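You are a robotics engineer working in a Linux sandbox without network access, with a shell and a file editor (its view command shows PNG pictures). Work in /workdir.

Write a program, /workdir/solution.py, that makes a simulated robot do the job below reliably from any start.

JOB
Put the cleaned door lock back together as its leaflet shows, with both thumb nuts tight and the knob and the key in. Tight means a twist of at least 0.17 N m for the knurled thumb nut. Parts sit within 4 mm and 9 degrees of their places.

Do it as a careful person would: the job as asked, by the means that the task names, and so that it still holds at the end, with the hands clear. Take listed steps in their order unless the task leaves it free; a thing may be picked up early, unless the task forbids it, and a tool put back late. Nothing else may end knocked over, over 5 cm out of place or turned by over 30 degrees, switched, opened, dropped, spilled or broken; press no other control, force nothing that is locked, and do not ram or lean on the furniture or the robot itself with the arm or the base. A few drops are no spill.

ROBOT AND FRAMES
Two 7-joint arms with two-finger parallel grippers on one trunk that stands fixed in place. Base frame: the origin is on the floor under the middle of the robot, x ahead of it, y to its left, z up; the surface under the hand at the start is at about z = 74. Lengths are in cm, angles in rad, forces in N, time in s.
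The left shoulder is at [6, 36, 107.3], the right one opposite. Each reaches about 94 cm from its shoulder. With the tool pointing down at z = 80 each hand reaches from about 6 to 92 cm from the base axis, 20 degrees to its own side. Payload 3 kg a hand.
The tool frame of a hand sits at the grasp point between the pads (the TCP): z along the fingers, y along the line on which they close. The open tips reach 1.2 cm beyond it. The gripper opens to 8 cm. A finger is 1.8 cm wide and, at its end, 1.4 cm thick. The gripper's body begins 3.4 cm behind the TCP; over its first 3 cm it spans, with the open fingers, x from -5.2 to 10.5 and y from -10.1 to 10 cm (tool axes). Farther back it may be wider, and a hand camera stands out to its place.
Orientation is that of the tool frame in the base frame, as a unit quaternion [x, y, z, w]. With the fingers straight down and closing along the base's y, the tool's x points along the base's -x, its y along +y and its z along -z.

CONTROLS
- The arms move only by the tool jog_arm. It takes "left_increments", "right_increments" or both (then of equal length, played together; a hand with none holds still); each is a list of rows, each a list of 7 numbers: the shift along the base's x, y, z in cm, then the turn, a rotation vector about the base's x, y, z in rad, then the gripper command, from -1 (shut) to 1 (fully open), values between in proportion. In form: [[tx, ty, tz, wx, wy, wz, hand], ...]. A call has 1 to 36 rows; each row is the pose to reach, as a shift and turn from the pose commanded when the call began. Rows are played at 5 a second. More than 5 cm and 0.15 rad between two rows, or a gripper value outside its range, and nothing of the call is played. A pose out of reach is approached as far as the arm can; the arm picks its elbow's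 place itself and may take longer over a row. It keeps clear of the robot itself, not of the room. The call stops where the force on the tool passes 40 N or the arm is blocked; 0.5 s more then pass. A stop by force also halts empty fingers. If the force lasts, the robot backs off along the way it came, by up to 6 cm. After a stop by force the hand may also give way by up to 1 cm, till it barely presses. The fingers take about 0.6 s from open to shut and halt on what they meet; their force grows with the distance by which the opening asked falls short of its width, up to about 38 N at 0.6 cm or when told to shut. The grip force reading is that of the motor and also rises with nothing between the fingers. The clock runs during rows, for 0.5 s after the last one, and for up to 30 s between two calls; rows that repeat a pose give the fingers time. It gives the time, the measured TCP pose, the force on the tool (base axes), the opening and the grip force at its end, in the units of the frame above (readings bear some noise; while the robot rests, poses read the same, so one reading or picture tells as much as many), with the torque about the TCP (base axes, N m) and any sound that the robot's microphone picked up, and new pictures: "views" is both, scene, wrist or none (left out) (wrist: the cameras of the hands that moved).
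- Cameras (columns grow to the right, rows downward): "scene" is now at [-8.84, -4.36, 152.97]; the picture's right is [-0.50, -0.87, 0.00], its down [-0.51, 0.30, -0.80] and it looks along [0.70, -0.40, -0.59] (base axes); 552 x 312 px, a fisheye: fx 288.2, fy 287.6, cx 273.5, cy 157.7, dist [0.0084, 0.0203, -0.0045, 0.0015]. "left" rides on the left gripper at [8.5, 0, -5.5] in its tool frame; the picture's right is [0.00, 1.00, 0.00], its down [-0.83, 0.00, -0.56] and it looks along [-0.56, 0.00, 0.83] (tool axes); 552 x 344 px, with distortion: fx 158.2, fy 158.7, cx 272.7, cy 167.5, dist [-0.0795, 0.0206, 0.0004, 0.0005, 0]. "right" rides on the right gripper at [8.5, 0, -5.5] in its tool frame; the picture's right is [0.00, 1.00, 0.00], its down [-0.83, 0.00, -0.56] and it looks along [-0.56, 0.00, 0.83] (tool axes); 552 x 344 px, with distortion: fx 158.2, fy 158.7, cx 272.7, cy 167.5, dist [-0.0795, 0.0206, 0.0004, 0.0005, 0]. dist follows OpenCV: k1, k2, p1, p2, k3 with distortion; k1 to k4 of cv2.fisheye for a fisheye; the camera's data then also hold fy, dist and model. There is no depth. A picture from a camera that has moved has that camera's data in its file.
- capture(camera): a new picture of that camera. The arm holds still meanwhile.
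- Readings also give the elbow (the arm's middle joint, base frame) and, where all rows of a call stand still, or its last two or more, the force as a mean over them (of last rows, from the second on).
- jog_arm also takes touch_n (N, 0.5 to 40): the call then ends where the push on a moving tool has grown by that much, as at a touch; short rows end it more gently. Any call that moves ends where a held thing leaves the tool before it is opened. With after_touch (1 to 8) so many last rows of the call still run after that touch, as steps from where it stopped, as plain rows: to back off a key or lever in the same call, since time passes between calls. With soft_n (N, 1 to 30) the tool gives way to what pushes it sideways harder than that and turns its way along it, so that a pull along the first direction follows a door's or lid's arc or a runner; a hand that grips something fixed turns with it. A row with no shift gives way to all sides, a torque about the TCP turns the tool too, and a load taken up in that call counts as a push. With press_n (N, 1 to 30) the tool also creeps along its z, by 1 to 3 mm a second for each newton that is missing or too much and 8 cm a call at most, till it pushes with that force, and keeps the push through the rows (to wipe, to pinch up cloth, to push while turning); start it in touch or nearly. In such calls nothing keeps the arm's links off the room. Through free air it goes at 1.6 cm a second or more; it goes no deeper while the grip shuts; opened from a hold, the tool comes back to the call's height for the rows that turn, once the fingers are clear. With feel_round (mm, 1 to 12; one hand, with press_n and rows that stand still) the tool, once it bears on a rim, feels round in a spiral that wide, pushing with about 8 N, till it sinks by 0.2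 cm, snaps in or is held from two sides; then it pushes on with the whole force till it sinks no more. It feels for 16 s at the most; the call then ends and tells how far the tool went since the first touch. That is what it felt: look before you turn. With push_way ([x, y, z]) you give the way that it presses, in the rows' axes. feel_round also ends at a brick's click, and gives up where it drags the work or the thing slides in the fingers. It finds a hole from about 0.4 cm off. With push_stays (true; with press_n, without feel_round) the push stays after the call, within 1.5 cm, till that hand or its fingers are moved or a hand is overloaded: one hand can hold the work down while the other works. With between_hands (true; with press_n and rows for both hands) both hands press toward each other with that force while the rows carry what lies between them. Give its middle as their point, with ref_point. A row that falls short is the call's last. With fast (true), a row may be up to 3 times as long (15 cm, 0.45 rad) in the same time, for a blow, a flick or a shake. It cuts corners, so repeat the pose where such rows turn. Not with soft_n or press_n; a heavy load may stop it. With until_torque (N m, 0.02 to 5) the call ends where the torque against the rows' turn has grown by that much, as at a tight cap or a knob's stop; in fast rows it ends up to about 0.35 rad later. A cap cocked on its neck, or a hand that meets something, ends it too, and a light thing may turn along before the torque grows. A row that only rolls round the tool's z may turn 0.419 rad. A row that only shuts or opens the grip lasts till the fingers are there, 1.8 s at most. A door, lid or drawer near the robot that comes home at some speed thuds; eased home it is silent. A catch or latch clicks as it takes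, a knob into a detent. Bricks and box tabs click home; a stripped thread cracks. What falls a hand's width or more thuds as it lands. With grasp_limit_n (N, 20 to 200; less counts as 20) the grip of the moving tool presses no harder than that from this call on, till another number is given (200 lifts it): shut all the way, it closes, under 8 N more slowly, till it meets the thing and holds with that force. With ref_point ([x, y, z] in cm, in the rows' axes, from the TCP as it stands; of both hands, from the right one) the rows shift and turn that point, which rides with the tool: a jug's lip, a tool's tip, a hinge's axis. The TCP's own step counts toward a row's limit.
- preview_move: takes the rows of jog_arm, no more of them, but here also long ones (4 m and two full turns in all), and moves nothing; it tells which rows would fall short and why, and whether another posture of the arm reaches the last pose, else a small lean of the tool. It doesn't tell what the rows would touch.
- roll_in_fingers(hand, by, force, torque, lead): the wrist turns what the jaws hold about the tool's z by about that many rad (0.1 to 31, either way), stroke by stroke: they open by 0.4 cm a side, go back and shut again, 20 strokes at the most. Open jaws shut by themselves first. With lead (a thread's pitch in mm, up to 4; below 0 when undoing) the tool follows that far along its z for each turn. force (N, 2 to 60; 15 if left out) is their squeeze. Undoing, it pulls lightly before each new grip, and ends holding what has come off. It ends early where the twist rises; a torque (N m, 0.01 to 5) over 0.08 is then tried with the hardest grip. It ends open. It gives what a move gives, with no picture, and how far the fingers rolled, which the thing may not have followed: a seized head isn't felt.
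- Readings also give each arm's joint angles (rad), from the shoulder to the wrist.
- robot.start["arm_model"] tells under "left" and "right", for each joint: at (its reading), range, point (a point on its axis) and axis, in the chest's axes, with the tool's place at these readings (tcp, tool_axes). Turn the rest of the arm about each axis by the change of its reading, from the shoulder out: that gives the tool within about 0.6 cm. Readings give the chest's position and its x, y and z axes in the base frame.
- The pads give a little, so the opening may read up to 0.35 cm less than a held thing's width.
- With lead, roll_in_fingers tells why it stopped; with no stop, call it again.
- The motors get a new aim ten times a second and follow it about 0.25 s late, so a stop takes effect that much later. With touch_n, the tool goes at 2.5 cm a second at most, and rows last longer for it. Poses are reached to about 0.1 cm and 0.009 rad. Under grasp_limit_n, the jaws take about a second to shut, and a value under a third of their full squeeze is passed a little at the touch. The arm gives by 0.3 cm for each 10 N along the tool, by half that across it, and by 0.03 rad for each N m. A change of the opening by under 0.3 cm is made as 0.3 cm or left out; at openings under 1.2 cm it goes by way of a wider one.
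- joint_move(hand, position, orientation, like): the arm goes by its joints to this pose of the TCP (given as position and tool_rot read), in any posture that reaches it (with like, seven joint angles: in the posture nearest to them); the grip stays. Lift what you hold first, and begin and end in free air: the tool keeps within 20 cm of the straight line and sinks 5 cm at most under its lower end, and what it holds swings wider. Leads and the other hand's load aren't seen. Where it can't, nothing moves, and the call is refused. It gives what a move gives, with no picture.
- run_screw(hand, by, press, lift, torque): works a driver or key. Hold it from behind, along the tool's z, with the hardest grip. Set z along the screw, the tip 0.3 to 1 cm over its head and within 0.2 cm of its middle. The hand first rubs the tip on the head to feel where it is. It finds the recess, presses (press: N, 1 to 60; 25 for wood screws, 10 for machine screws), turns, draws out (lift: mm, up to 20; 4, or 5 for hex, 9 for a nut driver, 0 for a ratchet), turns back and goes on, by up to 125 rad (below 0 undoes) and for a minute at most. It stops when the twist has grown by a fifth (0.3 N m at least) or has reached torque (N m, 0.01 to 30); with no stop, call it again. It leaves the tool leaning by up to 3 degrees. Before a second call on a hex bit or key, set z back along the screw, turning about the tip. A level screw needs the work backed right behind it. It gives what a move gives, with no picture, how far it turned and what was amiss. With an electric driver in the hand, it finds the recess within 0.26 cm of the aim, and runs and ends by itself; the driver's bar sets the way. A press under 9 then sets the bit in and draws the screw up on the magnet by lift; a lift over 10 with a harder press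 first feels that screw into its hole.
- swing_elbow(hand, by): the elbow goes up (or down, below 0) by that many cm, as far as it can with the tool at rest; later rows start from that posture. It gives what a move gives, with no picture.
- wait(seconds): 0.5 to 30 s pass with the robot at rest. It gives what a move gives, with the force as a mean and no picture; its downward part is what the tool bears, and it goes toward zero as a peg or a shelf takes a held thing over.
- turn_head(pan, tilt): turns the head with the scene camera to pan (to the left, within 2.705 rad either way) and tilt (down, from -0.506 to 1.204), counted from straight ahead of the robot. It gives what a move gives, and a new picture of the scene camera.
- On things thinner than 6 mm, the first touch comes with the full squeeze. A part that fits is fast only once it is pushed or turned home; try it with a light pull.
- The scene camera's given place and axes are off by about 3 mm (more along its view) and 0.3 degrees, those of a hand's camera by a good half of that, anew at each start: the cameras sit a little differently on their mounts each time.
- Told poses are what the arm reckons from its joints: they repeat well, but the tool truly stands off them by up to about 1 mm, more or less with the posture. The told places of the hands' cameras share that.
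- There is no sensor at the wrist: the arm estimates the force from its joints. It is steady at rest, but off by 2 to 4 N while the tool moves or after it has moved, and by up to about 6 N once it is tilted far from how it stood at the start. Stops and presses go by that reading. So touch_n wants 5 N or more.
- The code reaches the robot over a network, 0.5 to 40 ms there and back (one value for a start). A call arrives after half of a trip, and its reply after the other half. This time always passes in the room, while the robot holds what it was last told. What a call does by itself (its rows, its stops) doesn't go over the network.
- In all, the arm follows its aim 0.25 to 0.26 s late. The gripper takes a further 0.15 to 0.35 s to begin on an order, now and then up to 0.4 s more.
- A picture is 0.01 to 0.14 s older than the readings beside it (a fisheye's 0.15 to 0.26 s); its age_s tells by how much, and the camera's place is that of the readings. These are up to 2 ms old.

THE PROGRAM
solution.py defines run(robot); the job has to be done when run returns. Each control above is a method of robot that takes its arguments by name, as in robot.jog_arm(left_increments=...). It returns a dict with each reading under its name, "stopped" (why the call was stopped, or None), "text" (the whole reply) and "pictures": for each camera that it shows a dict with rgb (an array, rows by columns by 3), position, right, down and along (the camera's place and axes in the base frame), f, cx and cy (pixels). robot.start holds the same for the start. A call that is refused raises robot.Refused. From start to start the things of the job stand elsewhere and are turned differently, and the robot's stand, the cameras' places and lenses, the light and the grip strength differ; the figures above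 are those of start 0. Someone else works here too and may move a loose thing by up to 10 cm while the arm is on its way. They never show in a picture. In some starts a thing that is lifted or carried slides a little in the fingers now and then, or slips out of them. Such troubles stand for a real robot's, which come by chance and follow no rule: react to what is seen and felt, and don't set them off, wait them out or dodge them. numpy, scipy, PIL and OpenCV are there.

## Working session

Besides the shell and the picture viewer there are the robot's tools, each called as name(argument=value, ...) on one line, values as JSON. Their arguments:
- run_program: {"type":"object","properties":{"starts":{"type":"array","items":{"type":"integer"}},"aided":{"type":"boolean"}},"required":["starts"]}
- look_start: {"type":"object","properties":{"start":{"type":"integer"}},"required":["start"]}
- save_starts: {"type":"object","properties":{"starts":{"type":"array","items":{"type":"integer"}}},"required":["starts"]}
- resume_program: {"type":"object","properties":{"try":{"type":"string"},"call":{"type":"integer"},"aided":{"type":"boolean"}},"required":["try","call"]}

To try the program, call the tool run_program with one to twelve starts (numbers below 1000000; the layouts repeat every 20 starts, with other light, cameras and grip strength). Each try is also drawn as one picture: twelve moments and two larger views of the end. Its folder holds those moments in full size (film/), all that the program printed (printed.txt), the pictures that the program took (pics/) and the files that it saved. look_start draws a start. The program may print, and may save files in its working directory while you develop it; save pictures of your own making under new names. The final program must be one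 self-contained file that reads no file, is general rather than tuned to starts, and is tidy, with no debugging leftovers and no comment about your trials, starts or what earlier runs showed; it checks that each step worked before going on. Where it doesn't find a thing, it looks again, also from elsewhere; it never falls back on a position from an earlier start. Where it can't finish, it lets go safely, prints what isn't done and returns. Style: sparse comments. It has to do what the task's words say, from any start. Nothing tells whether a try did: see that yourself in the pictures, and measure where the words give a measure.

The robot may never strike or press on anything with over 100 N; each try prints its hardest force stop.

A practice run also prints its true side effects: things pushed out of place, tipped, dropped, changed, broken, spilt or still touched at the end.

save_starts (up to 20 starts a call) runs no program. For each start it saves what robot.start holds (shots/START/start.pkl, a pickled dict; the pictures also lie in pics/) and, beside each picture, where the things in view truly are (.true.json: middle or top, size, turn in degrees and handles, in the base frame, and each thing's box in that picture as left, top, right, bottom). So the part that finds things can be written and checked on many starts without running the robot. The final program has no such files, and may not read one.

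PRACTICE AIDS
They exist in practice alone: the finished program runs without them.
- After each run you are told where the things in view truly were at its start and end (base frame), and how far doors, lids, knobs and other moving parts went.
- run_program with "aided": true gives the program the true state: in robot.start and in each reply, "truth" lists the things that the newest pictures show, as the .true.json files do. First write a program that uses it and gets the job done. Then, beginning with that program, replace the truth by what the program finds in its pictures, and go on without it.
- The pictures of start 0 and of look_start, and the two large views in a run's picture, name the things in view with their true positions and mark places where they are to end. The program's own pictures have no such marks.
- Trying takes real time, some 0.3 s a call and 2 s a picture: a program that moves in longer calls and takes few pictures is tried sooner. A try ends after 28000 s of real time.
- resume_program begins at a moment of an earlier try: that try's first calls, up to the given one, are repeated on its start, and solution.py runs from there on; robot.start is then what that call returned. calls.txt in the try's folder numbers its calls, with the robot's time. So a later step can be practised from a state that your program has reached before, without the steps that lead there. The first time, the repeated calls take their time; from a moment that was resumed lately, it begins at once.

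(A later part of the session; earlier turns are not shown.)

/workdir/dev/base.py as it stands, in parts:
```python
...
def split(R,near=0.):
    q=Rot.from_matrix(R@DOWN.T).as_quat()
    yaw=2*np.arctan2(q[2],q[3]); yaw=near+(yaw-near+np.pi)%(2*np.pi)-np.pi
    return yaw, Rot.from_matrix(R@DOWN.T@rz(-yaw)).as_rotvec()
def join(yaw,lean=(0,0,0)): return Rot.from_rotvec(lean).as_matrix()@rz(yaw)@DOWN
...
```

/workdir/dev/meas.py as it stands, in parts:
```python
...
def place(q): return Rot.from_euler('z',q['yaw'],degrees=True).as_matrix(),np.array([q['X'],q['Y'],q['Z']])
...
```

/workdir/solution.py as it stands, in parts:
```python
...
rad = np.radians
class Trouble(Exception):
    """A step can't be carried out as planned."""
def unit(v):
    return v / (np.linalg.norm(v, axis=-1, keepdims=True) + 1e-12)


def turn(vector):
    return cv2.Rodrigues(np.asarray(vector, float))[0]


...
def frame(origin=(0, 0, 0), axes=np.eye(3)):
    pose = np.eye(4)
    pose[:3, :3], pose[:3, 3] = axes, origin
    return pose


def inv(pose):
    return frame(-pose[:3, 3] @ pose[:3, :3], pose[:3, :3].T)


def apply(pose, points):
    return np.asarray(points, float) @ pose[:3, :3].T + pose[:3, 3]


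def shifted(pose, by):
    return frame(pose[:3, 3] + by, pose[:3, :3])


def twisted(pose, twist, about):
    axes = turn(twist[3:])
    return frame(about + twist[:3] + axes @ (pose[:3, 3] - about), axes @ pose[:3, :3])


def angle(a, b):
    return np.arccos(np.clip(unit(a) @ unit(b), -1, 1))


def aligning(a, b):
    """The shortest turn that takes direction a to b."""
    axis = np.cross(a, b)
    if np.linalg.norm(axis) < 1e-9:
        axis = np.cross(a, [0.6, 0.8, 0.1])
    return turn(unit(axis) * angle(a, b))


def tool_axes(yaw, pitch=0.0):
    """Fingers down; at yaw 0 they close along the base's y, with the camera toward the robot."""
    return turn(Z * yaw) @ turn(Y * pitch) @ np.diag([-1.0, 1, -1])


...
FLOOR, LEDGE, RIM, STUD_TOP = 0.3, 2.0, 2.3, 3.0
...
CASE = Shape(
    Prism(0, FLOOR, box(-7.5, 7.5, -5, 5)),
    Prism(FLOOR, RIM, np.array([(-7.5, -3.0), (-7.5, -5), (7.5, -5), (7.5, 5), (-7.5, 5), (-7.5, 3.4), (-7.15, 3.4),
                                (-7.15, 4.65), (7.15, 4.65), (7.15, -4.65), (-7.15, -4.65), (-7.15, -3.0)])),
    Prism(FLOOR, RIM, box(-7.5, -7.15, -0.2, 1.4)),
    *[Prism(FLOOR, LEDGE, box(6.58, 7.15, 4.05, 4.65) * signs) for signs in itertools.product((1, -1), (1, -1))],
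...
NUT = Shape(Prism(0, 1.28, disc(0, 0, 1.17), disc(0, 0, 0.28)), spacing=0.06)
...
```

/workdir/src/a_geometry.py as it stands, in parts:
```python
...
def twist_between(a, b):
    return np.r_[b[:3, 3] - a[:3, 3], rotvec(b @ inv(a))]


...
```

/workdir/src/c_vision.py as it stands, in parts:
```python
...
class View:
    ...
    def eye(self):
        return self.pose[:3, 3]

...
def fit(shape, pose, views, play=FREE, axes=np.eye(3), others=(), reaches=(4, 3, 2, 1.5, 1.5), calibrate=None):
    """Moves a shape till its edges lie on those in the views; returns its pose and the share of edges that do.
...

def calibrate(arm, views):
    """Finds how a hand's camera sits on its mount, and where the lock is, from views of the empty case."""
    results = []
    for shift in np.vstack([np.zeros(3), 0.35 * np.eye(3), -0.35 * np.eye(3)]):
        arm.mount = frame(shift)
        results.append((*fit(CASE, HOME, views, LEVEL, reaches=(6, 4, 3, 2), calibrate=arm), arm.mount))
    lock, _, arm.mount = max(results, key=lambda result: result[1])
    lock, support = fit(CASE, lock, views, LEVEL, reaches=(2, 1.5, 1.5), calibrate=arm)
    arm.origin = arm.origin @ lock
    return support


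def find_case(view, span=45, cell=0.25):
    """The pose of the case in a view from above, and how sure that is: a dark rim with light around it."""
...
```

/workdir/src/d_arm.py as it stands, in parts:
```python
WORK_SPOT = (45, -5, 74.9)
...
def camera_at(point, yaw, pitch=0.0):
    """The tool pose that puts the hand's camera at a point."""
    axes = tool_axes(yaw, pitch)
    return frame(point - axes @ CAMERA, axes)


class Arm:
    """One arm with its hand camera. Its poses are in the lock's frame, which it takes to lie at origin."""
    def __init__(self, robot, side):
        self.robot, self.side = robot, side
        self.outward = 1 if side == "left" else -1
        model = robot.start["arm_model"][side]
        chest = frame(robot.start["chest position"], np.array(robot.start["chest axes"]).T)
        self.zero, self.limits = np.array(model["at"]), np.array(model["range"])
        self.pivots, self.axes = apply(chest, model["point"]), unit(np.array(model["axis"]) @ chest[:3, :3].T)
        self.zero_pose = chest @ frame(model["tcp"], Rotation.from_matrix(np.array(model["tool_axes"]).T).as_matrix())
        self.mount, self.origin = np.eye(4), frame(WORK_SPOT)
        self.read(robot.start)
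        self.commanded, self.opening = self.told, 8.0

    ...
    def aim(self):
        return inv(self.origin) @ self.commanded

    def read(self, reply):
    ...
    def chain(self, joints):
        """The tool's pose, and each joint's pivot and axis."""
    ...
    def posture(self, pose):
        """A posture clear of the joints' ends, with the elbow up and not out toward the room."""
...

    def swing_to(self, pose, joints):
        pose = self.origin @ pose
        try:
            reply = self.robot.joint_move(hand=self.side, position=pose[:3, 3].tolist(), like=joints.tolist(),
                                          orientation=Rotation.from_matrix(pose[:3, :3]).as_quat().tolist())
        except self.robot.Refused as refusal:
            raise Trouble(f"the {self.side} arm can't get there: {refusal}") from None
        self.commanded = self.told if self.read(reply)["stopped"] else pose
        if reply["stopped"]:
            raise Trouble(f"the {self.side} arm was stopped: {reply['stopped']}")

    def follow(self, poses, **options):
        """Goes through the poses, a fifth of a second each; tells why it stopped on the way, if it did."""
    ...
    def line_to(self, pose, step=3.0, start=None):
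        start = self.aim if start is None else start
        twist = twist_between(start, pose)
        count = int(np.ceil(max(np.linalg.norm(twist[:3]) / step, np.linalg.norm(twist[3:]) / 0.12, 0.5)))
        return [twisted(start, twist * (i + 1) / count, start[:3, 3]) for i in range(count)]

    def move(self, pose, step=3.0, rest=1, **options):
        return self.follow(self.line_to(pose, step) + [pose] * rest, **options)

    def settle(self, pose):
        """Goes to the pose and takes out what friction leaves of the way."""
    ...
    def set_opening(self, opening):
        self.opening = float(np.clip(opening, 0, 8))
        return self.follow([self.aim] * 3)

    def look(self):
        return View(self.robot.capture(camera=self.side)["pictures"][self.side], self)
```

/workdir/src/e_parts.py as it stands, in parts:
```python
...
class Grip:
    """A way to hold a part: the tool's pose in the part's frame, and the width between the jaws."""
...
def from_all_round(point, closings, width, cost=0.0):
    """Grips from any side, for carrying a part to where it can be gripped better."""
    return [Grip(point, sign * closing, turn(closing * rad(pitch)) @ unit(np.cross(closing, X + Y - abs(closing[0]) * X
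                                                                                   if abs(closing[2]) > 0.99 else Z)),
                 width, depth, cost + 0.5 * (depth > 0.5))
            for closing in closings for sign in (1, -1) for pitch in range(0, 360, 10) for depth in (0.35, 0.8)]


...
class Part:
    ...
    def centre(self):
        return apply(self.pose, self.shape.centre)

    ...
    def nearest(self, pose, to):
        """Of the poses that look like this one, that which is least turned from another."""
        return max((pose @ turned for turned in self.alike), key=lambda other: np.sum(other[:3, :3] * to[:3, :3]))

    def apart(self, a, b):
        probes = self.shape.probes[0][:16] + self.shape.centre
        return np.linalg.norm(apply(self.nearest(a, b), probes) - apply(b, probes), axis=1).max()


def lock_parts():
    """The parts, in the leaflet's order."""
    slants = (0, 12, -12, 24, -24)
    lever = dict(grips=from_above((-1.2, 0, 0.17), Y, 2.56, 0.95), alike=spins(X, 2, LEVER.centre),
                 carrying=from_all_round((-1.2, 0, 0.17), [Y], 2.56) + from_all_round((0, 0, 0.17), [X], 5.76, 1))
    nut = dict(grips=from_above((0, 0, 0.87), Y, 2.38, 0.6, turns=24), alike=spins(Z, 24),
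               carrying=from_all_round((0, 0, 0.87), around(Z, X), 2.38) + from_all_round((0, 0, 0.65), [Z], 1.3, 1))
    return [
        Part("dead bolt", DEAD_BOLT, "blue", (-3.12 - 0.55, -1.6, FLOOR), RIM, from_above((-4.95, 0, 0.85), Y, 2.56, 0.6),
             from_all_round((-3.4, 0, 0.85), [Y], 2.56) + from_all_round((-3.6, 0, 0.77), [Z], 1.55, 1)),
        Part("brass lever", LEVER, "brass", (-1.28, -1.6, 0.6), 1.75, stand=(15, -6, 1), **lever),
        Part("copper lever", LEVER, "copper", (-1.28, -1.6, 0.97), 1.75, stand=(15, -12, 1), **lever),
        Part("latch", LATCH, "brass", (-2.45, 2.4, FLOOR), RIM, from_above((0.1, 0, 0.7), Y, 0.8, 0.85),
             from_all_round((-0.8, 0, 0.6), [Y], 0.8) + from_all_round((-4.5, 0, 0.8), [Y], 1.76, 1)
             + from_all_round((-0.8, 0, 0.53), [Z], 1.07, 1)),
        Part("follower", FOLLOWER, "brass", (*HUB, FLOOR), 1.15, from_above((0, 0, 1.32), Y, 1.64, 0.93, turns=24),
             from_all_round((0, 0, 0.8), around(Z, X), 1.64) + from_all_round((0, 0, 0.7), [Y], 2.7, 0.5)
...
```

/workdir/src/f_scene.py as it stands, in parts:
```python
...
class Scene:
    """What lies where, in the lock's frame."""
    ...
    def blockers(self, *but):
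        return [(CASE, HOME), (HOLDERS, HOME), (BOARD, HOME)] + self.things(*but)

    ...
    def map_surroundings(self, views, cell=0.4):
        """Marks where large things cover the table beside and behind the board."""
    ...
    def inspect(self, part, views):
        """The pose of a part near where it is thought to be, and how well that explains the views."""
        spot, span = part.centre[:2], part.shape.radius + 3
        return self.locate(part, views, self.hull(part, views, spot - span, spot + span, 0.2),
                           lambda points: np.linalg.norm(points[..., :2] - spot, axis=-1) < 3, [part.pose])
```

View /workdir/tmp/o.png

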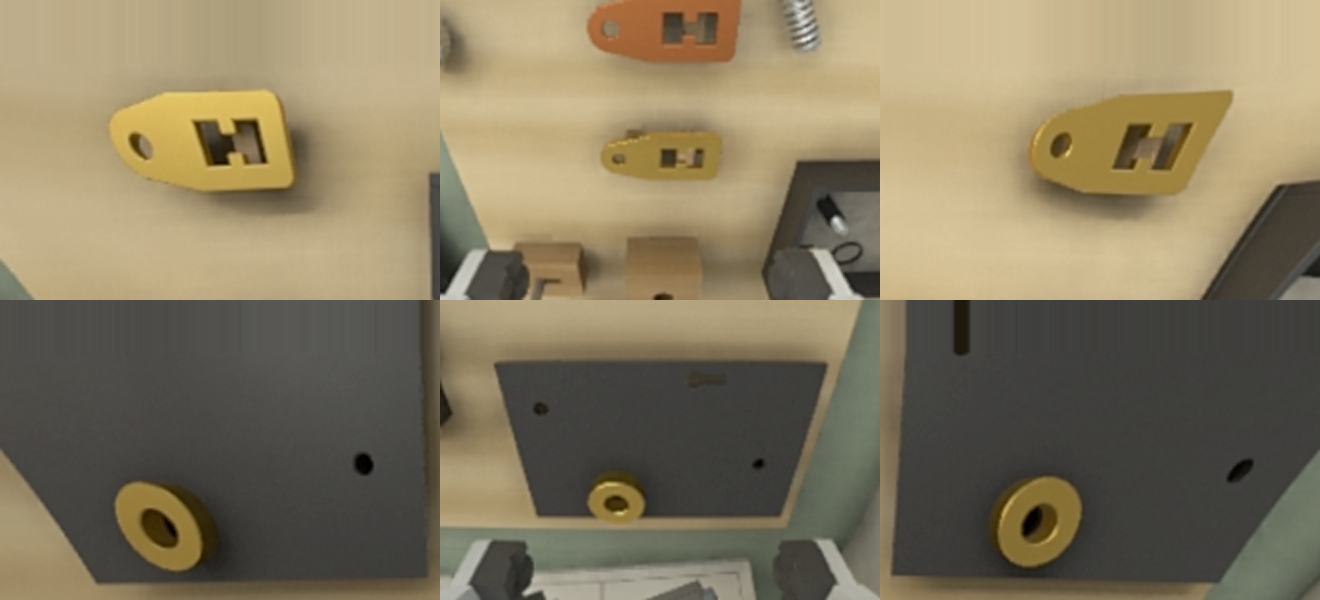

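```bash
cd /workdir && python - <<'EOF'
import re
p='src/d_arm.py'; s=open(p).read()
s=s.replace('''    def move(self, pose, step=3.0, rest=1, **options):''','''    def way_to(self, goal, step):
        """Poses from here to the goal, much as turning each joint evenly would give them."""
        joints = self.posture(goal)
        if joints is None:
            raise Trouble(f"the {self.side} arm can't reach that far")
        count = max(np.linalg.norm((goal - self.aim)[:3, 3]) / step, np.abs(joints - self.joints).max() / 0.1)
        shares = np.linspace(0, 1, int(count) + 2)
        way = [inv(self.origin) @ self.chain(self.joints + share * (joints - self.joints))[0] for share in shares]
        first, last = twist_between(way[0], self.aim), twist_between(way[-1], goal)
        return [twisted(pose, first + share * (last - first), pose[:3, 3]) for share, pose in zip(shares, way)]

    def move(self, pose, step=3.0, rest=1, **options):''')
s=s.replace("np.linalg.norm(twist[3:]) / 0.12, 0.5)))","np.linalg.norm(twist[3:]) / 0.14, 0.5)))")
s=s.replace("self.mount, self.origin = np.eye(4), frame(WORK_SPOT)","self.mount, self.origin, self.calibrated = np.eye(4), frame(WORK_SPOT), False")
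open(p,'w').write(s)
p='src/e_parts.py'; s=open(p).read()
s=s.replace("-3.12 - 0.55","-3.67")
s=s.replace('''    return [Grip(point, sign * closing, turn(closing * rad(pitch)) @ unit(np.cross(closing, X + Y - abs(closing[0]) * X
                                                                                   if abs(closing[2]) > 0.99 else Z)),
                 width, depth, cost + 0.5 * (depth > 0.5))
            for closing in closings for sign in (1, -1) for pitch in range(0, 360, 10) for depth in (0.35, 0.8)]''','''    return [Grip(point, sign * closing, turn(closing * rad(pitch)) @ aligning(Y, closing) @ Z, width, depth, cost + extra)
            for closing in closings for sign in (1, -1) for pitch in range(0, 360, 10)
            for depth, extra in ((0.35, 0), (0.8, 0.5))]''')
open(p,'w').write(s)
EOF
cat > src/g_worker.py <<'EOF'


PARKED = {"left": frame((33, 34, 120), tool_axes(0)), "right": frame((40, -52, 105), tool_axes(0))}
TALLEST = 7.0


class Worker:
    """Moves one arm at a time about the scene, and looks with it, while the other waits aside."""

    def __init__(self, robot):
        self.scene, self.right, self.left = Scene(), Arm(robot, "right"), Arm(robot, "left")
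        self.arm, self.held, self.in_hand = self.right, None, None

    def begin(self):
        for arm in (self.left, self.right):
            self.rise(arm)
        self.park(self.left)
        for spot in ((-5, 0, 31), (-5, -14, 31), (-5, 14, 31), (5, 0, 28), (-14, 0, 28)):
            pose = camera_at(np.array(spot), 0, rad(15))
            self.arm.swing_to(pose)
            lock, support = find_case(self.arm.look())
            if support > 0.28:
                self.right.origin = self.left.origin = self.right.origin @ lock
                return self.calibrate()
        raise Trouble("the lock case is not to be seen")

    def rise(self, arm):
        arm.move(shifted(arm.aim, Z * max(0, 22 - arm.aim[2, 3])), step=4.5)

    def park(self, arm):
        self.rise(arm)
        arm.swing_to(inv(arm.origin) @ PARKED[arm.side])

    def use(self, arm):
        if arm is not self.arm:
            self.park(self.arm)
            self.arm = arm
            arm.swing_to(camera_at(np.array([0, -6, 28]), rad(90)))
        if not arm.calibrated:
            self.calibrate()

    def calibrate(self):
        """Finds the camera's seat and the lock's place from views all round, and its height by a touch on the rim."""
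        arm, inside = self.arm, [(part.shape, part.pose) for part in self.scene.parts if part.fitted]
        views = []
        for bearing, yaw in ((10, 20), (50, 90), (130, 90), (180, 180), (240, 270), (300, 270)):
            pose = camera_at(Z * 14.3 - turn(Z * rad(bearing)) @ X * 6.5, rad(yaw))
            if arm.posture(pose) is not None:
                self.travel(pose)
                views.append(arm.look())
        calibrate(arm, views, inside)
        if arm is self.right:
            above = frame((0, CASE.low[1] + 0.2, RIM + 2.2), tool_axes(rad(90)))
            self.travel(above, 0)
            arm.move(shifted(above, -2 * Z), step=0.1, touch_n=5)
            arm.origin = shifted(arm.origin, Z * (arm.pose[2, 3] - RIM - 1.33))
        if calibrate(arm, views, inside) < 0.35:
            raise Trouble("the case doesn't look as it should")
        arm.calibrated = True

    def room(self, heights, tool):
        gap = heights.room(tool, self.arm.opening, 0.6)
        if self.held is None:
            return min(gap, tool[2, 3] - TALLEST - 0.4)
        return min(gap, heights.gap(apply(tool @ self.in_hand, self.held.shape.skin), 0.6))

    def travel(self, goal, opening=None):
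        """Goes up, across and down, clear of everything; an empty hand takes the new opening once it is up."""
        arm, heights, step = self.arm, self.scene.heights(self.held), 4.5 if self.held is None else 2.5
        way = arm.way_to(goal, 0.8 * step)
        cruise = max(pose[2, 3] + 1.2 - self.room(heights, pose) for pose in way)
        way = [shifted(pose, Z * max(0, cruise - pose[2, 3])) for pose in way]
        stop = None
        if way[0][2, 3] > arm.aim[2, 3] + 0.5:
            stop = arm.move(way[0], step, rest=0)
        arm.opening = arm.opening if opening is None else opening
        way = [arm.aim] + way[1:] + [way[-1], goal]
        stop = stop or arm.follow([pose for a, b in zip(way, way[1:]) for pose in arm.line_to(b, step, a)])
        if stop:
            raise Trouble(f"the {arm.side} arm was stopped on its way: {stop}")

    def viewpoint(self, centre, height, radii, taken):
        """A pose from which the camera sees the centre, from another side than at the bearings taken; and its bearing."""
        def off(a, b):
            return abs((a - b + np.pi) % (2 * np.pi) - np.pi)

        def cost(option):
            bearing, yaw, radius = option
            crowding = sum(max(0, rad(80) - off(bearing, other)) for other in taken)
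            return 4 * crowding + off(yaw, facing) + 0.1 * off(bearing, yaw) + 1.5 * radii.index(radius)

        heights, facing = self.scene.heights(), np.arctan2(*-self.arm.aim[1::-1, 0])
        options = [(yaw + aside, yaw, radius) for yaw in rad(np.arange(0, 360, 30))
                   for aside in rad(np.arange(-80, 81, 20)) for radius in radii]
        for bearing, yaw, radius in sorted(options, key=cost):
            pose = camera_at(centre * [1, 1, 0] + Z * height - turn(Z * bearing) @ X * radius, yaw)
            if heights.room(pose, 8, 0.8) > 0.3 and self.arm.posture(pose) is not None:
                return pose, bearing
        raise Trouble("there is nowhere to look from")

    def look_round(self, centre, count=3):
        views, taken = [], []
        for _ in range(count):
            pose, bearing = self.viewpoint(centre, 14.3, (8.5, 5), taken)
            self.travel(pose, 8)
            views.append(self.arm.look())
            taken.append(bearing)
        return views

    def survey(self):
        """Looks the whole table over and finds all loose parts anew."""
        self.use(self.right)
        views = []
        for y, way in ((-19, 1), (-6, -1), (7, 1)):
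            if y > 0:
                self.scene.map_surroundings(views)
            for x in (-22 * way, 0, 22 * way):
                for back, yaw in itertools.product((0, 4, 8), (90, 120, 60, 150, 30)):
                    pose = camera_at(np.array([x - np.sign(x) * back, y, 22]), rad(yaw), rad(10))
                    if self.scene.heights().room(pose, 8, 0.8) > 1 and self.arm.posture(pose) is not None:
                        self.travel(pose, 8)
                        views.append(self.arm.look())
                        break
        self.scene.map_surroundings(views)
        self.scene.survey(views, [part for part in self.scene.parts if not part.fitted])

    def find(self, part):
        """Makes sure from near by how a loose part lies."""
        for _ in range(4):
            pose, merit = self.scene.inspect(part, self.look_round(part.centre))
            if merit > 0.6:
                part.pose = pose
                return
            part.not_at.append(part.centre)
            self.survey()
        raise Trouble(f"the {part.name} is not to be found")
EOF
cat > src/h_fitter.py <<'EOF'


IN_FINGERS = np.array([0.03, 0.05, 0.004, 0.003, 0.01, 0.004])
ALONG_TABLE = np.array([1, 1, 1e-5, 1e-5, 1e-5, 0.01])


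class Fitter(Worker):
    """Picks the parts up and puts them in."""

    def ways_to_pick(self, part, pose, grips, heights):
        """The tool poses with room for the hand, the best first, each with its grip, opening and cost."""
        options = []
        for grip, turned in itertools.product(grips, part.alike):
            tool = pose @ turned @ grip.tool
            lean = np.arccos(-np.clip(tool[2, 2], -1, 1))
            if lean < rad(62):
                options.append((grip.cost + 2 * lean, tool, grip, turned))
        found = []
        for cost, tool, grip, turned in sorted(options, key=lambda option: option[0]):
            for slack, margin, extra in ((0.9, 0.5, 0), (0.5, 0.3, 0.5), (0.25, 0.1, 1.5)):
                opening = min(8, max(1.3, grip.width + 2 * slack))
                if all(heights.room(shifted(tool, -back * tool[:3, 2]), opening, margin) > 0 for back in (0, 1, 2.2)):
                    found.append((cost + extra, tool, grip, turned, opening))
                    break
        return sorted(found, key=lambda option: option[0])

    def reaches(self, arm, tool):
        return arm.posture(tool) is not None and arm.posture(shifted(tool, 7 * Z)) is not None

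    def plan(self, part):
        heights = self.scene.heights(part)
        grips = [grip for grip in part.grips if heights.room(part.place @ grip.tool, grip.width + 0.5, 0.1, False) > 0
                 and self.reaches(self.right, part.place @ grip.tool)]
        for _, tool, grip, turned, opening in self.ways_to_pick(part, part.pose, grips, heights):
            if self.reaches(self.right, tool):
                part.pose = part.pose @ turned
                return grip, opening
        raise Trouble(f"there is no room to take the {part.name}")

    def pick(self, part, grip, opening):
        arm = self.arm
        tool = part.pose @ grip.tool
        self.travel(shifted(tool, -2.2 * tool[:3, 2]), opening)
        pose, support = fit(part.shape, part.pose, [arm.look()], ALONG_TABLE, others=self.scene.blockers(part))
        if support < 0.2 or part.apart(pose, part.pose) > 0.5:
            raise Trouble(f"the {part.name} isn't where it was")
        part.pose, tool = pose, pose @ grip.tool
        near = shifted(tool, -0.6 * tool[:3, 2])
        arm.follow(arm.line_to(shifted(tool, -2.2 * tool[:3, 2])) + arm.line_to(near, 0.4, shifted(tool, -2.2 * tool[:3, 2]))
                   + arm.line_to(tool, 0.15, near), touch_n=7)
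        if np.linalg.norm((arm.pose - tool)[:3, 3]) > 0.35:
            raise Trouble(f"the fingers met something at the {part.name}")
        arm.set_opening(0)
        if not -0.45 < arm.width - grip.width < 0.25:
            raise Trouble(f"the grip on the {part.name} failed")
        self.held, self.in_hand = part, inv(arm.pose) @ pose
        self.in_hand = shifted(self.in_hand, -Y * (self.in_hand @ grip.tool)[1, 3])
        arm.move(shifted(arm.aim, 2 * Z), step=0.5)

    def check_hold(self):
        """Finds the lock and the held part in a new picture."""
        arm, part = self.arm, self.held
        view = arm.look()
        inside = [(other.shape, other.pose) for other in self.scene.parts if other.fitted]
        lock, _ = fit(CASE, HOME, [view], ALONG_TABLE, others=inside + [(part.shape, arm.pose @ self.in_hand)],
                      reaches=(3, 2, 1.5))
        arm.origin = arm.origin @ lock
        pose, support = fit(part.shape, arm.pose @ self.in_hand, [view], IN_FINGERS, arm.pose[:3, :3])
        self.in_hand = inv(arm.pose) @ pose
        return support

    def lower(self, part):
        arm = self.arm
        for above in (1.5, 0.3):
            goal = shifted(part.place, Z * (part.entry + above - part.place[2, 3]))
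            if above > 1:
                self.travel(goal @ inv(self.in_hand))
            else:
                arm.settle(goal @ inv(self.in_hand))
            self.check_hold()
        arm.settle(goal @ inv(self.in_hand))
        self.check_hold()
        depth = goal[2, 3] - part.place[2, 3]
        arm.move(shifted(arm.aim, -Z * (depth + 0.15)), step=0.15, touch_n=7)
        return (arm.pose @ self.in_hand)[2, 3] - part.place[2, 3]

    def let_go(self, slack=0.25):
        arm, part = self.arm, self.held
        part.pose, self.held = arm.pose @ self.in_hand, None
        arm.set_opening(max(1.5, arm.width + 0.15 + 2 * slack))
        arm.move(shifted(arm.aim, -2.5 * arm.aim[:3, 2]), step=0.6)

    def verify(self, part):
        views = self.look_round(apply(part.place, part.shape.centre), 2)
        part.pose, support = fit(part.shape, part.pose, views, others=self.scene.blockers(part))
        part.fitted = True
        return support

    def install(self, part):
        self.find(part)
        self.pick(part, *self.plan(part))
        self.lower(part)
        if part.shape is NUT:
            self.screw(part)
        self.let_go()
        self.verify(part)

    def screw(self, part):
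        arm = self.arm
        for _ in range(3):
            reply = arm.read(arm.robot.roll_in_fingers(hand=arm.side, by=30, torque=0.25, lead=1.0))
            arm.commanded = arm.told
            print(reply["text"][:600])
            if "twist" in reply["text"]:
                break


def run(robot):
    fitter = Fitter(robot)
    fitter.begin()
    fitter.survey()
    for part in fitter.scene.parts:
        try:
            fitter.install(part)
        except Trouble as trouble:
            print(trouble)
            return
EOF
python - <<'EOF'
p='/workdir/src/d_arm.py'; s=open(p).read()
s=s.replace('''    def swing_to(self, pose, joints):
        pose = self.origin @ pose
''','''    def swing_to(self, pose):
        joints, pose = self.posture(pose), self.origin @ pose
        if joints is None:
            raise Trouble(f"the {self.side} arm can't reach that far")
''')
open(p,'w').write(s)
p='/workdir/src/c_vision.py'; s=open(p).read()
s=s.replace("def calibrate(arm, views):","def calibrate(arm, views, inside=()):").replace("from views of the empty case","from views of the case")
s=s.replace("LEVEL, reaches=(6, 4, 3, 2), calibrate=arm)","LEVEL, others=inside, reaches=(6, 4, 3, 2), calibrate=arm)").replace("LEVEL, reaches=(2, 1.5, 1.5), calibrate=arm)","LEVEL, others=inside, reaches=(2, 1.5, 1.5), calibrate=arm)")
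open(p,'w').write(s)
EOF
cat > dev/p_debug.py <<'EOF'
# dev wrapper: logs steps, keeps all views
import pickle,time,traceback,sys
np.set_printoptions(precision=2,suppress=True,linewidth=200)
_LOG=open('log.txt','w'); _REC=[]; _ST={'n':0,'tag':'','truth':{},'t':0,'F':None}
def log(*a): print(f"[{_ST['n']} {_ST['t']:.0f}s]",*a,file=_LOG,flush=True)
def _show(pose): return f"{pose[:3,3]} yaw {np.degrees(np.arctan2(pose[1,0],pose[0,0])):.1f} tilt {np.degrees(angle(pose[:3,2],Z)):.1f}"
def _tw(t): return f"{t[:3]} {np.degrees(t[3:]).round(1)}"
_NAMES={'brass latch bolt':'latch','brass follower':'follower','coil spring':'spring','blued dead bolt':'dead bolt','brass lever':'brass lever','copper lever':'copper lever','black lock cover':'cover','brass door knob':'knob','old door key':'key','knurled thumb nut':'nut'}
def _true(part,near=None):
    F=_ST['F']; c=[t for t in _ST['truth'].get('last',[]) if _NAMES.get(t['name'],'?') in part.name and 'size' in t]
    if not c: return 'no truth'
    near=part.centre if near is None else near
    t=min(c,key=lambda t:np.linalg.norm(apply(inv(F.right.origin),t['centre'])-near))
    return f"true-est {apply(inv(F.right.origin),t['centre'])-near} yaw {(t.get('yaw',0)+270)%360-180:.0f} tilt {t.get('tilt',0)}"
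class _Robot:
    def __init__(s,r): s._r=r; s.start=r.start; s.Refused=r.Refused
    def __getattr__(s,k):
        f=getattr(s._r,k)
        def call(**kw):
            _ST['n']+=1; o=f(**kw); _ST['t']=o.get('time_s',_ST['t'])
            if o.get('truth'): _ST['truth']['last']=o['truth']
            if o.get('stopped') or k=='roll_in_fingers' or 'out of reach' in o['text'] or 'sound' in o['text'].lower() or 'feel_round' in kw: log('   !',k,o.get('stopped'),'|',' '.join(l for l in o['text'].split('\n') if not l.startswith(('left_','right_','time_s','chest','head')))[:420])
            return o
        return call
def _wrap(cls,name,after=None,before=None):
    f=getattr(cls,name)
    def g(s,*a,**k):
        old=_ST['tag']; _ST['tag']=old+'/'+name; b=before(s,*a,**k) if before else None; t=time.process_time()
        try: r=f(s,*a,**k)
        except Trouble as e: log(name,'TROUBLE',e); raise
        finally: _ST['tag']=old
        if after: log(name,after(s,r,b,*a,**k),f'({time.process_time()-t:.0f}s)' if time.process_time()-t>3 else '')
        return r
    setattr(cls,name,g)
_look=Arm.look
def _l(s):
    v=_look(s); F=_ST['F']
    _REC.append(dict(n=_ST['n'],tag=_ST['tag'],side=s.side,pose=s.told,w=s.width,origin=s.origin,mount=s.mount,joints=s.joints,truth=_ST['truth'].get('last'),
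        pic=dict(rgb=cv2.imencode('.png',v.rgb)[1],dist=v.lens,f=v.focal[0],fy=v.focal[1],cx=v.middle[0],cy=v.middle[1],position=v.told[:3,3],right=v.told[:3,0],down=v.told[:3,1],along=v.told[:3,2]),
        parts=[(p.pose,p.fitted) for p in F.scene.parts],held=F.held and F.held.name,in_hand=F.in_hand))
    v.index=len(_REC)-1; return v
Arm.look=_l
_init=Worker.__init__
def _i(s,r): _init(s,r); _ST['F']=s
Worker.__init__=_i
exec(open('/workdir/dev/hooks.py').read()) if False else None
HOOKS
_run=run
def run(robot):
    try: _run(_Robot(robot))
    except Exception: log(traceback.format_exc()); print(traceback.format_exc()[-600:])
    log('END'); pickle.dump(dict(views=_REC,around=np.packbits(_ST['F'].scene.around)),open('rec.pkl','wb'))
EOF
sed -i "/dev\/hooks.py/d" dev/p_debug.py
cat > dev/hooks.py <<'EOF'
_wrap(Worker,'calibrate',lambda s,r,b:f"{s.arm.side} origin {_show(s.arm.origin)} mount {_tw(twist_between(HOME,s.arm.mount))}")
_wrap(Worker,'survey',lambda s,r,b:' '.join(f"{p.name[:5]}:{p.merit:.2f}@{p.centre[:2].round(0)}" for p in s.scene.parts if not p.fitted))
_wrap(Scene,'inspect',lambda s,r,b,p,v:f"v{v[0].index} {p.name} merit {r[1]:.2f} {_show(r[0])} {_true(p,apply(r[0],p.shape.centre))}")
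_wrap(Fitter,'plan',lambda s,r,b,p:f"{p.name} tool {_show(p.pose@r[0].tool)} open {r[1]:.1f}")
_wrap(Fitter,'pick',lambda s,r,b,p,g,o:f"moved {_tw(twist_between(b,p.pose))} w {s.arm.width:.2f}/{g.width} hold-plan {_tw(twist_between(HOME,s.in_hand@g.tool))}",lambda s,p,g,o:p.pose)
_wrap(Fitter,'check_hold',lambda s,r,b:f"v{len(_REC)-1} sup {r:.2f} lock {_tw(twist_between(HOME,inv(b[0])@s.arm.origin))} slid {_tw(twist_between(b[1],s.in_hand))} off {_tw(twist_between(s.held.place,s.arm.pose@s.in_hand))} {_true(s.held,apply(s.arm.pose@s.in_hand,s.held.shape.centre))}",lambda s:(s.arm.origin,s.in_hand))
_wrap(Fitter,'lower',lambda s,r,b,p:f"short {r:.2f} F {s.arm.force}")
_wrap(Fitter,'verify',lambda s,r,b,p:f"v{len(_REC)-2} sup {r} off {_tw(twist_between(p.place,p.nearest(p.pose,p.place)))} {_true(p)}")
EOF
cat > dev/build.py <<'EOF'
# usage: build.py [debug] [extra dev files appended]
import sys,glob
src=''.join(open(f).read() for f in sorted(glob.glob('/workdir/src/*.py')))
for f in sys.argv[1:]:
    src+='\n\n'+(open('/workdir/dev/p_debug.py').read().replace('HOOKS',open('/workdir/dev/hooks.py').read()) if f=='debug' else open(f).read())
open('/workdir/solution.py','w').write(src); compile(src,'s','exec'); print(src.count('\n'),'lines')
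EOF
python dev/build.py debug
```

```text
1271 lines
```

run_program(starts=[20], aided=true)

```text
start 20: the program ran to its end; ended at 124 s after 56 calls; force stops 0; side effects: none; picture: runs/010_start20/film.png
truly, at the start (base frame, cm): brass latch bolt middle [43.1, 19.2, 75.7], turned 78.0 degrees; brass follower middle [31.1, -26.5, 75.7], turned 13.0 degrees; coil spring middle [35.5, -16.0, 75.5], turned -153.0 degrees; blued dead bolt middle [31.6, 11.7, 75.7], turned -140.0 degrees; brass lever middle [42.0, -21.5, 76.1], turned -90.0 degrees; copper lever middle [36.0, -21.5, 76.1], turned -90.0 degrees; black lock cover middle [54.5, 11.5, 76.6], turned -90.0 degrees; brass door knob middle [57.6, -25.6, 78.1], turned -141.0 degrees; old door key middle [51.2, -29.1, 78.3], turned -90.0 degrees; knurled thumb nut middle [39.7, -7.3, 75.5], turned -69.0 degrees; knurled thumb nut middle [36.3, -31.7, 75.5], turned -105.0 degrees; door lock leaflet middle [77.2, -1.7, 87.3], turned -84.0 degrees; folded grey t-shirt middle [55.6, -46.3, 77.1], turned -89.0 degrees; teal t-shirt middle [59.3, 36.3, 77.9], its own corners (two of the hem, then the upper outer ends) [[62.0, 32.1, 74.5], [58.3, 36.1, 74.5], [62.1, 47.7, 74.5], [62.9, 39.3, 74.5]], the middle of its top edge [61.4, 39.5, 80.2], 16% lying open; folded grey t-shirt middle [55.4, -47.1, 75.0], turned -91.0 degrees; white wash basket middle [58.5, 37.5, 77.7], turned -90.0 degrees
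truly, at the end (base frame, cm): brass latch bolt middle [43.1, 19.2, 75.7], turned 78.0 degrees; blued dead bolt middle [40.9, 2.9, 75.7], turned -110.0 degrees; brass lever middle [42.0, -21.5, 76.1], turned -90.0 degrees; copper lever middle [36.0, -21.5, 76.1], turned -90.0 degrees; black lock cover middle [54.5, 11.5, 76.6], turned -90.0 degrees; brass door knob middle [57.6, -25.6, 78.1], turned -141.0 degrees; old door key middle [51.2, -29.1, 78.3], turned -90.0 degrees; knurled thumb nut middle [33.6, -12.1, 75.5], turned -68.0 degrees; black lock case middle [48.0, -6.5, 76.4], turned -90.0 degrees; pale plywood board middle [45.0, -6.5, 75.9], turned -90.0 degrees; door lock leaflet middle [77.2, -1.7, 87.3], turned -84.0 degrees; teal t-shirt middle [59.3, 36.3, 77.9], its own corners (two of the hem, then the upper outer ends) [[62.0, 32.1, 74.5], [58.3, 36.1, 74.5], [62.1, 47.7, 74.5], [62.9, 39.3, 74.5]], the middle of its top edge [61.4, 39.5, 80.2], 16% lying open; white wash basket middle [58.5, 37.5, 77.7], turned -90.0 degrees
the right arm was stopped on its way: stopped in row 9 (right hand): the held thing left the tool; the commanded pose is now the measured one
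```

```bash
cd /workdir && cat runs/010_start20/log.txt
```

```text
[22 44s]    ! jog_arm stopped in row 12 (right hand): the force on the tool changed by as much as was asked; the commanded pose now lies on the row's line, as far along as the tool got | right joints allow a turn about the tool's z of: [2.094, -5.061] stopped in row 12 (right hand): the force on the tool changed by as much as was asked; the commanded pose now lies on the row's line, as far along as the tool got
[22 44s] calibrate right origin [47.94 -6.5  74.92] yaw -90.1 tilt 0.0 mount [ 0.08 -0.08  0.26] [-0.2 -0.   0.2] (6s)
[41 70s] survey dead :1.04@[-18. -16.] brass:1.09@[15. -6.] coppe:1.00@[ 15. -12.] latch:1.03@[-26.  -5.] follo:1.05@[ 20. -17.] sprin:0.76@[-23.  18.] cover:1.07@[-18.   6.] first:1.00@[  6. -14.] secon:0.98@[ 25. -12.] key:0.77@[23.  3.] knob:0.85@[19. 10.] (27s)
[47 105s] inspect v16 dead bolt merit 1.06 [-18.14 -16.44   0.01] yaw -50.2 tilt 0.0 true-est [-0.02  0.06 -0.01] yaw -50 tilt 0 
[47 105s] plan dead bolt tool [-21.3  -12.64   1.46] yaw 129.8 tilt 180.0 open 4.4 
[54 122s] pick moved [0.01 0.01 0.  ] [-0. -0. -0.] w 2.57/2.56 hold-plan [0.01 0.   0.03] [-0.   0.1  0.1] 
[56 124s]    ! jog_arm stopped in row 9 (right hand): the held thing left the tool; the commanded pose is now the measured one | right joints allow a turn about the tool's z of: [6.283, -0.698] stopped in row 9 (right hand): the held thing left the tool; the commanded pose is now the measured one
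[56 124s] lower TROUBLE the right arm was stopped on its way: stopped in row 9 (right hand): the held thing left the tool; the commanded pose is now the measured one
[56 124s] END
```

View /workdir/runs/010_start20/film.png

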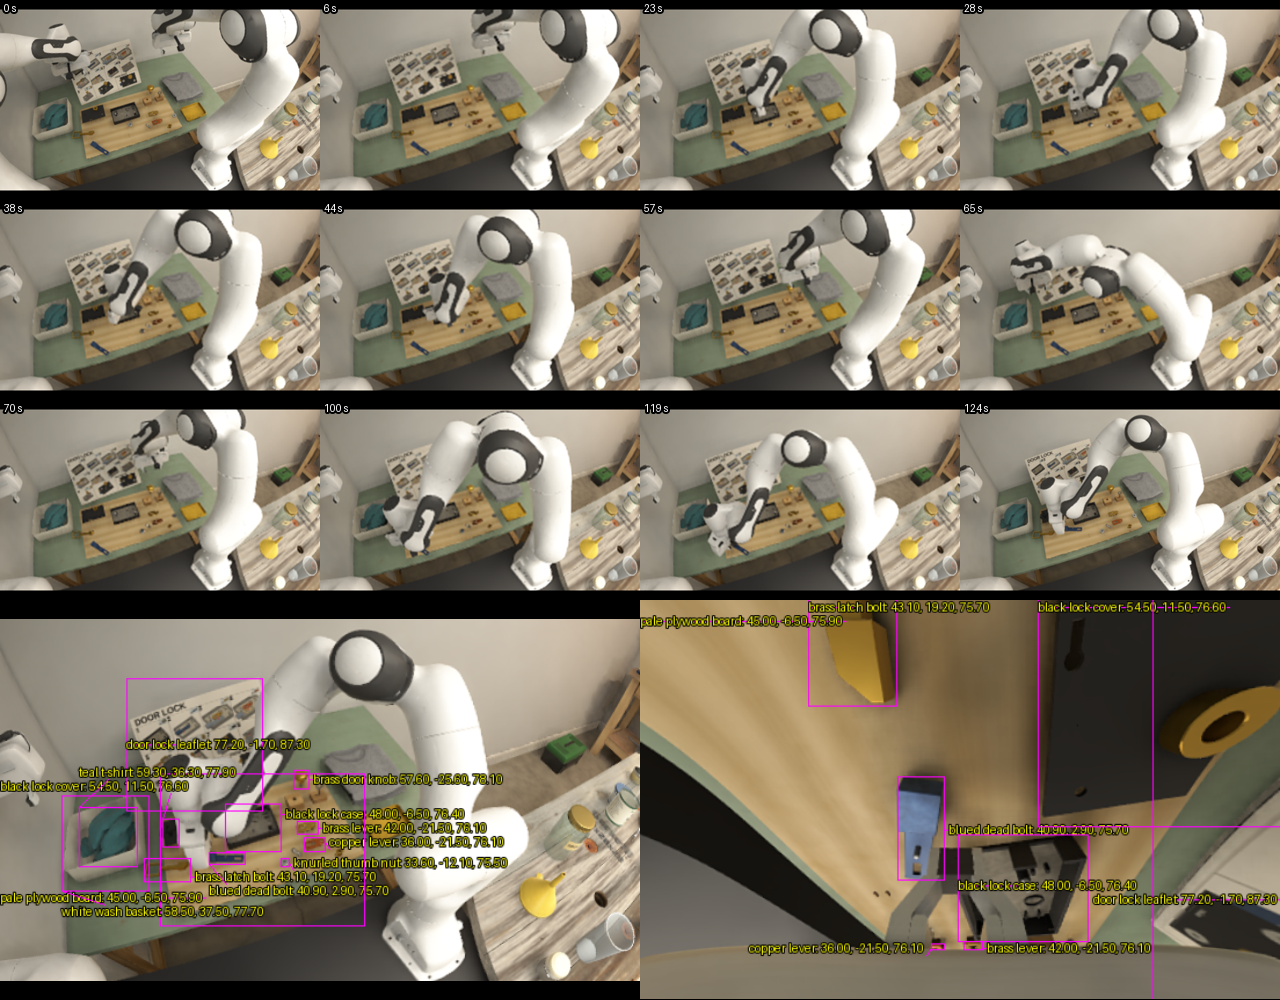

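```bash
cd /workdir && python - <<'EOF'
p='/workdir/src/h_fitter.py'; s=open(p).read()
s=s[:s.index("def run(robot):")].rstrip()+'''

    def recover(self):
        arm = self.arm
        if self.held is not None:
            pose = arm.pose @ self.in_hand
            self.held.pose, self.held = shifted(pose, -Z * pose[2, 3]), None
        arm.set_opening(max(arm.opening, arm.width + 1))
        arm.move(shifted(arm.aim, 3 * Z), step=1)


def run(robot):
    fitter = Fitter(robot)
    fitter.begin()
    fitter.survey()
    for part in fitter.scene.parts:
        for _ in range(3):
            try:
                fitter.install(part)
                break
            except Trouble as trouble:
                print(trouble)
                fitter.recover()
'''
open(p,'w').write(s)
p='/workdir/dev/p_debug.py'; s=open(p).read()
s=s.replace("""log('   !',k,o.get('stopped'),'|',' '.join(l for l in o['text'].split('\\n') if not l.startswith(('left_','right_','time_s','chest','head')))[:420])""",
"""log('   !',k,' '.join(l for l in o['text'].split('\\n') if not l.startswith(('left_','right_','time_s','chest','head','right joints','left joints'))).split('; the commanded pose')[0].replace('the force on the tool changed by as much as was asked','TOUCH')[:420])""")
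s=s.replace("if o.get('truth'):","_ST['grip']=o.get('right_grasp_force',_ST.get('grip'))\n            if o.get('truth'):")
open(p,'w').write(s)
p='/workdir/dev/hooks.py'; s=open(p).read()
s=s.replace("/{g.width} hold","/{g.width} F {_ST['grip']} hold")
open(p,'w').write(s)
EOF
python dev/build.py debug
```

```text
1282 lines
```

run_program(starts=[22], aided=true)

```text
start 22: the program ran to its end; ended at 744 s after 363 calls; force stops 0; side effects: none; picture: runs/011_start22/film.png
truly, at the start (base frame, cm): brass latch bolt middle [34.8, -3.1, 75.7], turned -23.0 degrees; brass follower middle [30.1, -17.9, 75.7], turned 36.0 degrees; coil spring middle [31.3, -29.5, 75.5], turned -176.0 degrees; blued dead bolt middle [42.6, 14.8, 75.7], turned 177.0 degrees; brass lever middle [42.0, -21.5, 76.1], turned -90.0 degrees; copper lever middle [36.0, -21.5, 76.1], turned -90.0 degrees; black lock cover middle [54.5, 11.5, 76.6], turned -90.0 degrees; brass door knob middle [56.8, -2.7, 78.1], turned 180.0 degrees; old door key middle [51.3, -29.1, 78.3], turned -90.0 degrees; knurled thumb nut middle [44.7, 4.2, 75.5], turned -83.0 degrees; knurled thumb nut middle [58.9, -28.0, 75.5], turned -150.0 degrees; door lock leaflet middle [76.2, -8.4, 87.3], turned -87.0 degrees; folded grey t-shirt middle [55.6, -46.3, 77.1], turned -89.0 degrees; black lock case middle [48.0, -6.5, 76.4], turned -90.0 degrees; folded grey t-shirt middle [55.4, -47.1, 75.0], turned -91.0 degrees; pale plywood board middle [45.0, -6.5, 75.9], turned -90.0 degrees
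truly, at the end (base frame, cm): brass latch bolt middle [34.8, -3.1, 75.7], turned -23.0 degrees; blued dead bolt middle [42.6, 14.8, 75.7], turned 177.0 degrees; brass lever middle [42.0, -21.5, 76.1], turned -90.0 degrees; copper lever middle [36.0, -21.5, 76.1], turned -90.0 degrees; black lock cover middle [47.5, -6.8, 77.8], turned -98.0 degrees; brass door knob middle [56.0, -0.6, 76.4], turned -179.0 degrees; old door key middle [37.6, -8.5, 75.7], turned 157.0 degrees; knurled thumb nut middle [46.6, -12.7, 78.0], turned -129.0 degrees; knurled thumb nut middle [48.9, -1.9, 78.0], turned -152.0 degrees; black lock case middle [47.5, -6.8, 76.4], turned -98.0 degrees; door lock leaflet middle [76.2, -8.4, 87.3], turned -87.0 degrees; pale plywood board middle [45.0, -6.5, 75.9], turned -90.0 degrees; teal t-shirt middle [59.3, 36.3, 77.9], its own corners (two of the hem, then the upper outer ends) [[62.0, 32.1, 74.5], [58.3, 36.1, 74.5], [62.1, 47.8, 74.5], [62.9, 39.3, 74.5]], the middle of its top edge [61.4, 39.5, 80.2], 16% lying open; white wash basket middle [58.5, 37.5, 77.7], turned -90.0 degrees
 [-0.4, 0.3, 0.4]
left_mean force: [-0.36, 0.21, 0.46]
left_ft_torque: [0.07, -0.05, -0.04]
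left_width: 8.0
left_grasp_force: 0.1
left_joint angles: [0.073, -0.92, 0.002, 2.505, 0.0, 1.56, 0.072]
left_elbow: [-14.1, 37.5, 133.0]
right_position: [48.99, -2.11, 78.87]
right_tool_rot: [-0.121, 0.992, 0.011, 0.015]
right_contact_force: [1.8, -0.4, 0.7]
right_mean force: [1.69, -0.53, 0.63]
right_ft_torque: [0.12, 0.33, 0.06]
right_width: 3.68
right_grasp_force: 0.1
right_joint angles: 
time_s: 624.6
left_position: [33.04, 34.02, 120.01]
left_tool_rot: [0.001, 1.0, 0.001, -0.002]
left_contact_force: [-0.7, 0.0, 0.4]
left_mean force: [-0.78, 0.02, 0.42]
left_ft_torque: [0.2, -0.04, -0.01]
left_width: 8.0
left_grasp_force: 0.1
left_joint angles: [0.073, -0.92, 0.002, 2.505, 0.0, 1.56, 0.072]
left_elbow: [-14.1, 37.5, 133.0]
right_position: [45.37, -12.46, 79.78]
right_tool_rot: [0.827, 0.563, 0.009, -0.007]
right_contact_force: [0.7, 0.8, -0.3]
right_mean force: [0.83, 0.63, -0.03]
right_ft_torque: [0.03, 0.41, -0.14]
right_width: 3.65
right_grasp_force: 0.2
right_joint angles:
time_s: 652.5
left_position: [33.03, 34.02, 120.01]
left_tool_rot: [0.001, 1.0, 0.001, -0.002]
left_contact_force: [-0.7, -0.1, 0.8]
left_mean force: [-0.74, -0.09, 0.79]
left_ft_torque: [-0.02, -0.1, -0.11]
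left_width: 8.0
left_grasp_force: 0.1
left_joint angles: [0.073, -0.92, 0.002, 2.505, 0.0, 1.56, 0.072]
left_elbow: [-14.1, 37.5, 133.0]
right_position: [45.36, -12.47, 79.88]
right_tool_rot: [-0.56, 0.829, 0.003, 0.008]
right_contact_force: [0.8, 0.7, 0.8]
right_mean force: [1.08, 0.84, 0.75]
right_ft_torque: [0.15, 0.26, -0.09]
right_width: 0.0
right_grasp_force: 16.8
right_joint angles:
time_s: 654.5
left_position: [33.03, 34.02, 120.01]
left_tool_rot: [0.001, 1.0, 0.001, -0.002]
left_contact_force: [-0.7, -0.2, 0.8]
left_mean force: [-0.72, -0.11, 0.79]
left_ft_torque: [0.0, -0.1, -0.11]
left_width: 8.0
left_grasp_force: 0.1
left_joint angles: [0.073, -0.92, 0.002, 2.505, 0.0, 1.56, 0.072]
left_elbow: [-14.1, 37.5, 133.0]
right_position: [45.36, -12.47, 79.88]
right_tool_rot: [-0.56, 0.829, 0.003, 0.008]
right_contact_force: [1.1, 0.8, 0.7]
right_mean force: [1.03, 0.84, 0.74]
right_ft_torque: [0.15, 0.29, -0.08]
right_width: 0.0
right_grasp_force: 17.6
right_joint angles: [
the right arm was stopped on its way: stopped in row 2 (right hand): the held thing left the tool; the commanded pose is now the measured one
there is no room to take the knob
there is no room to take the knob
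```

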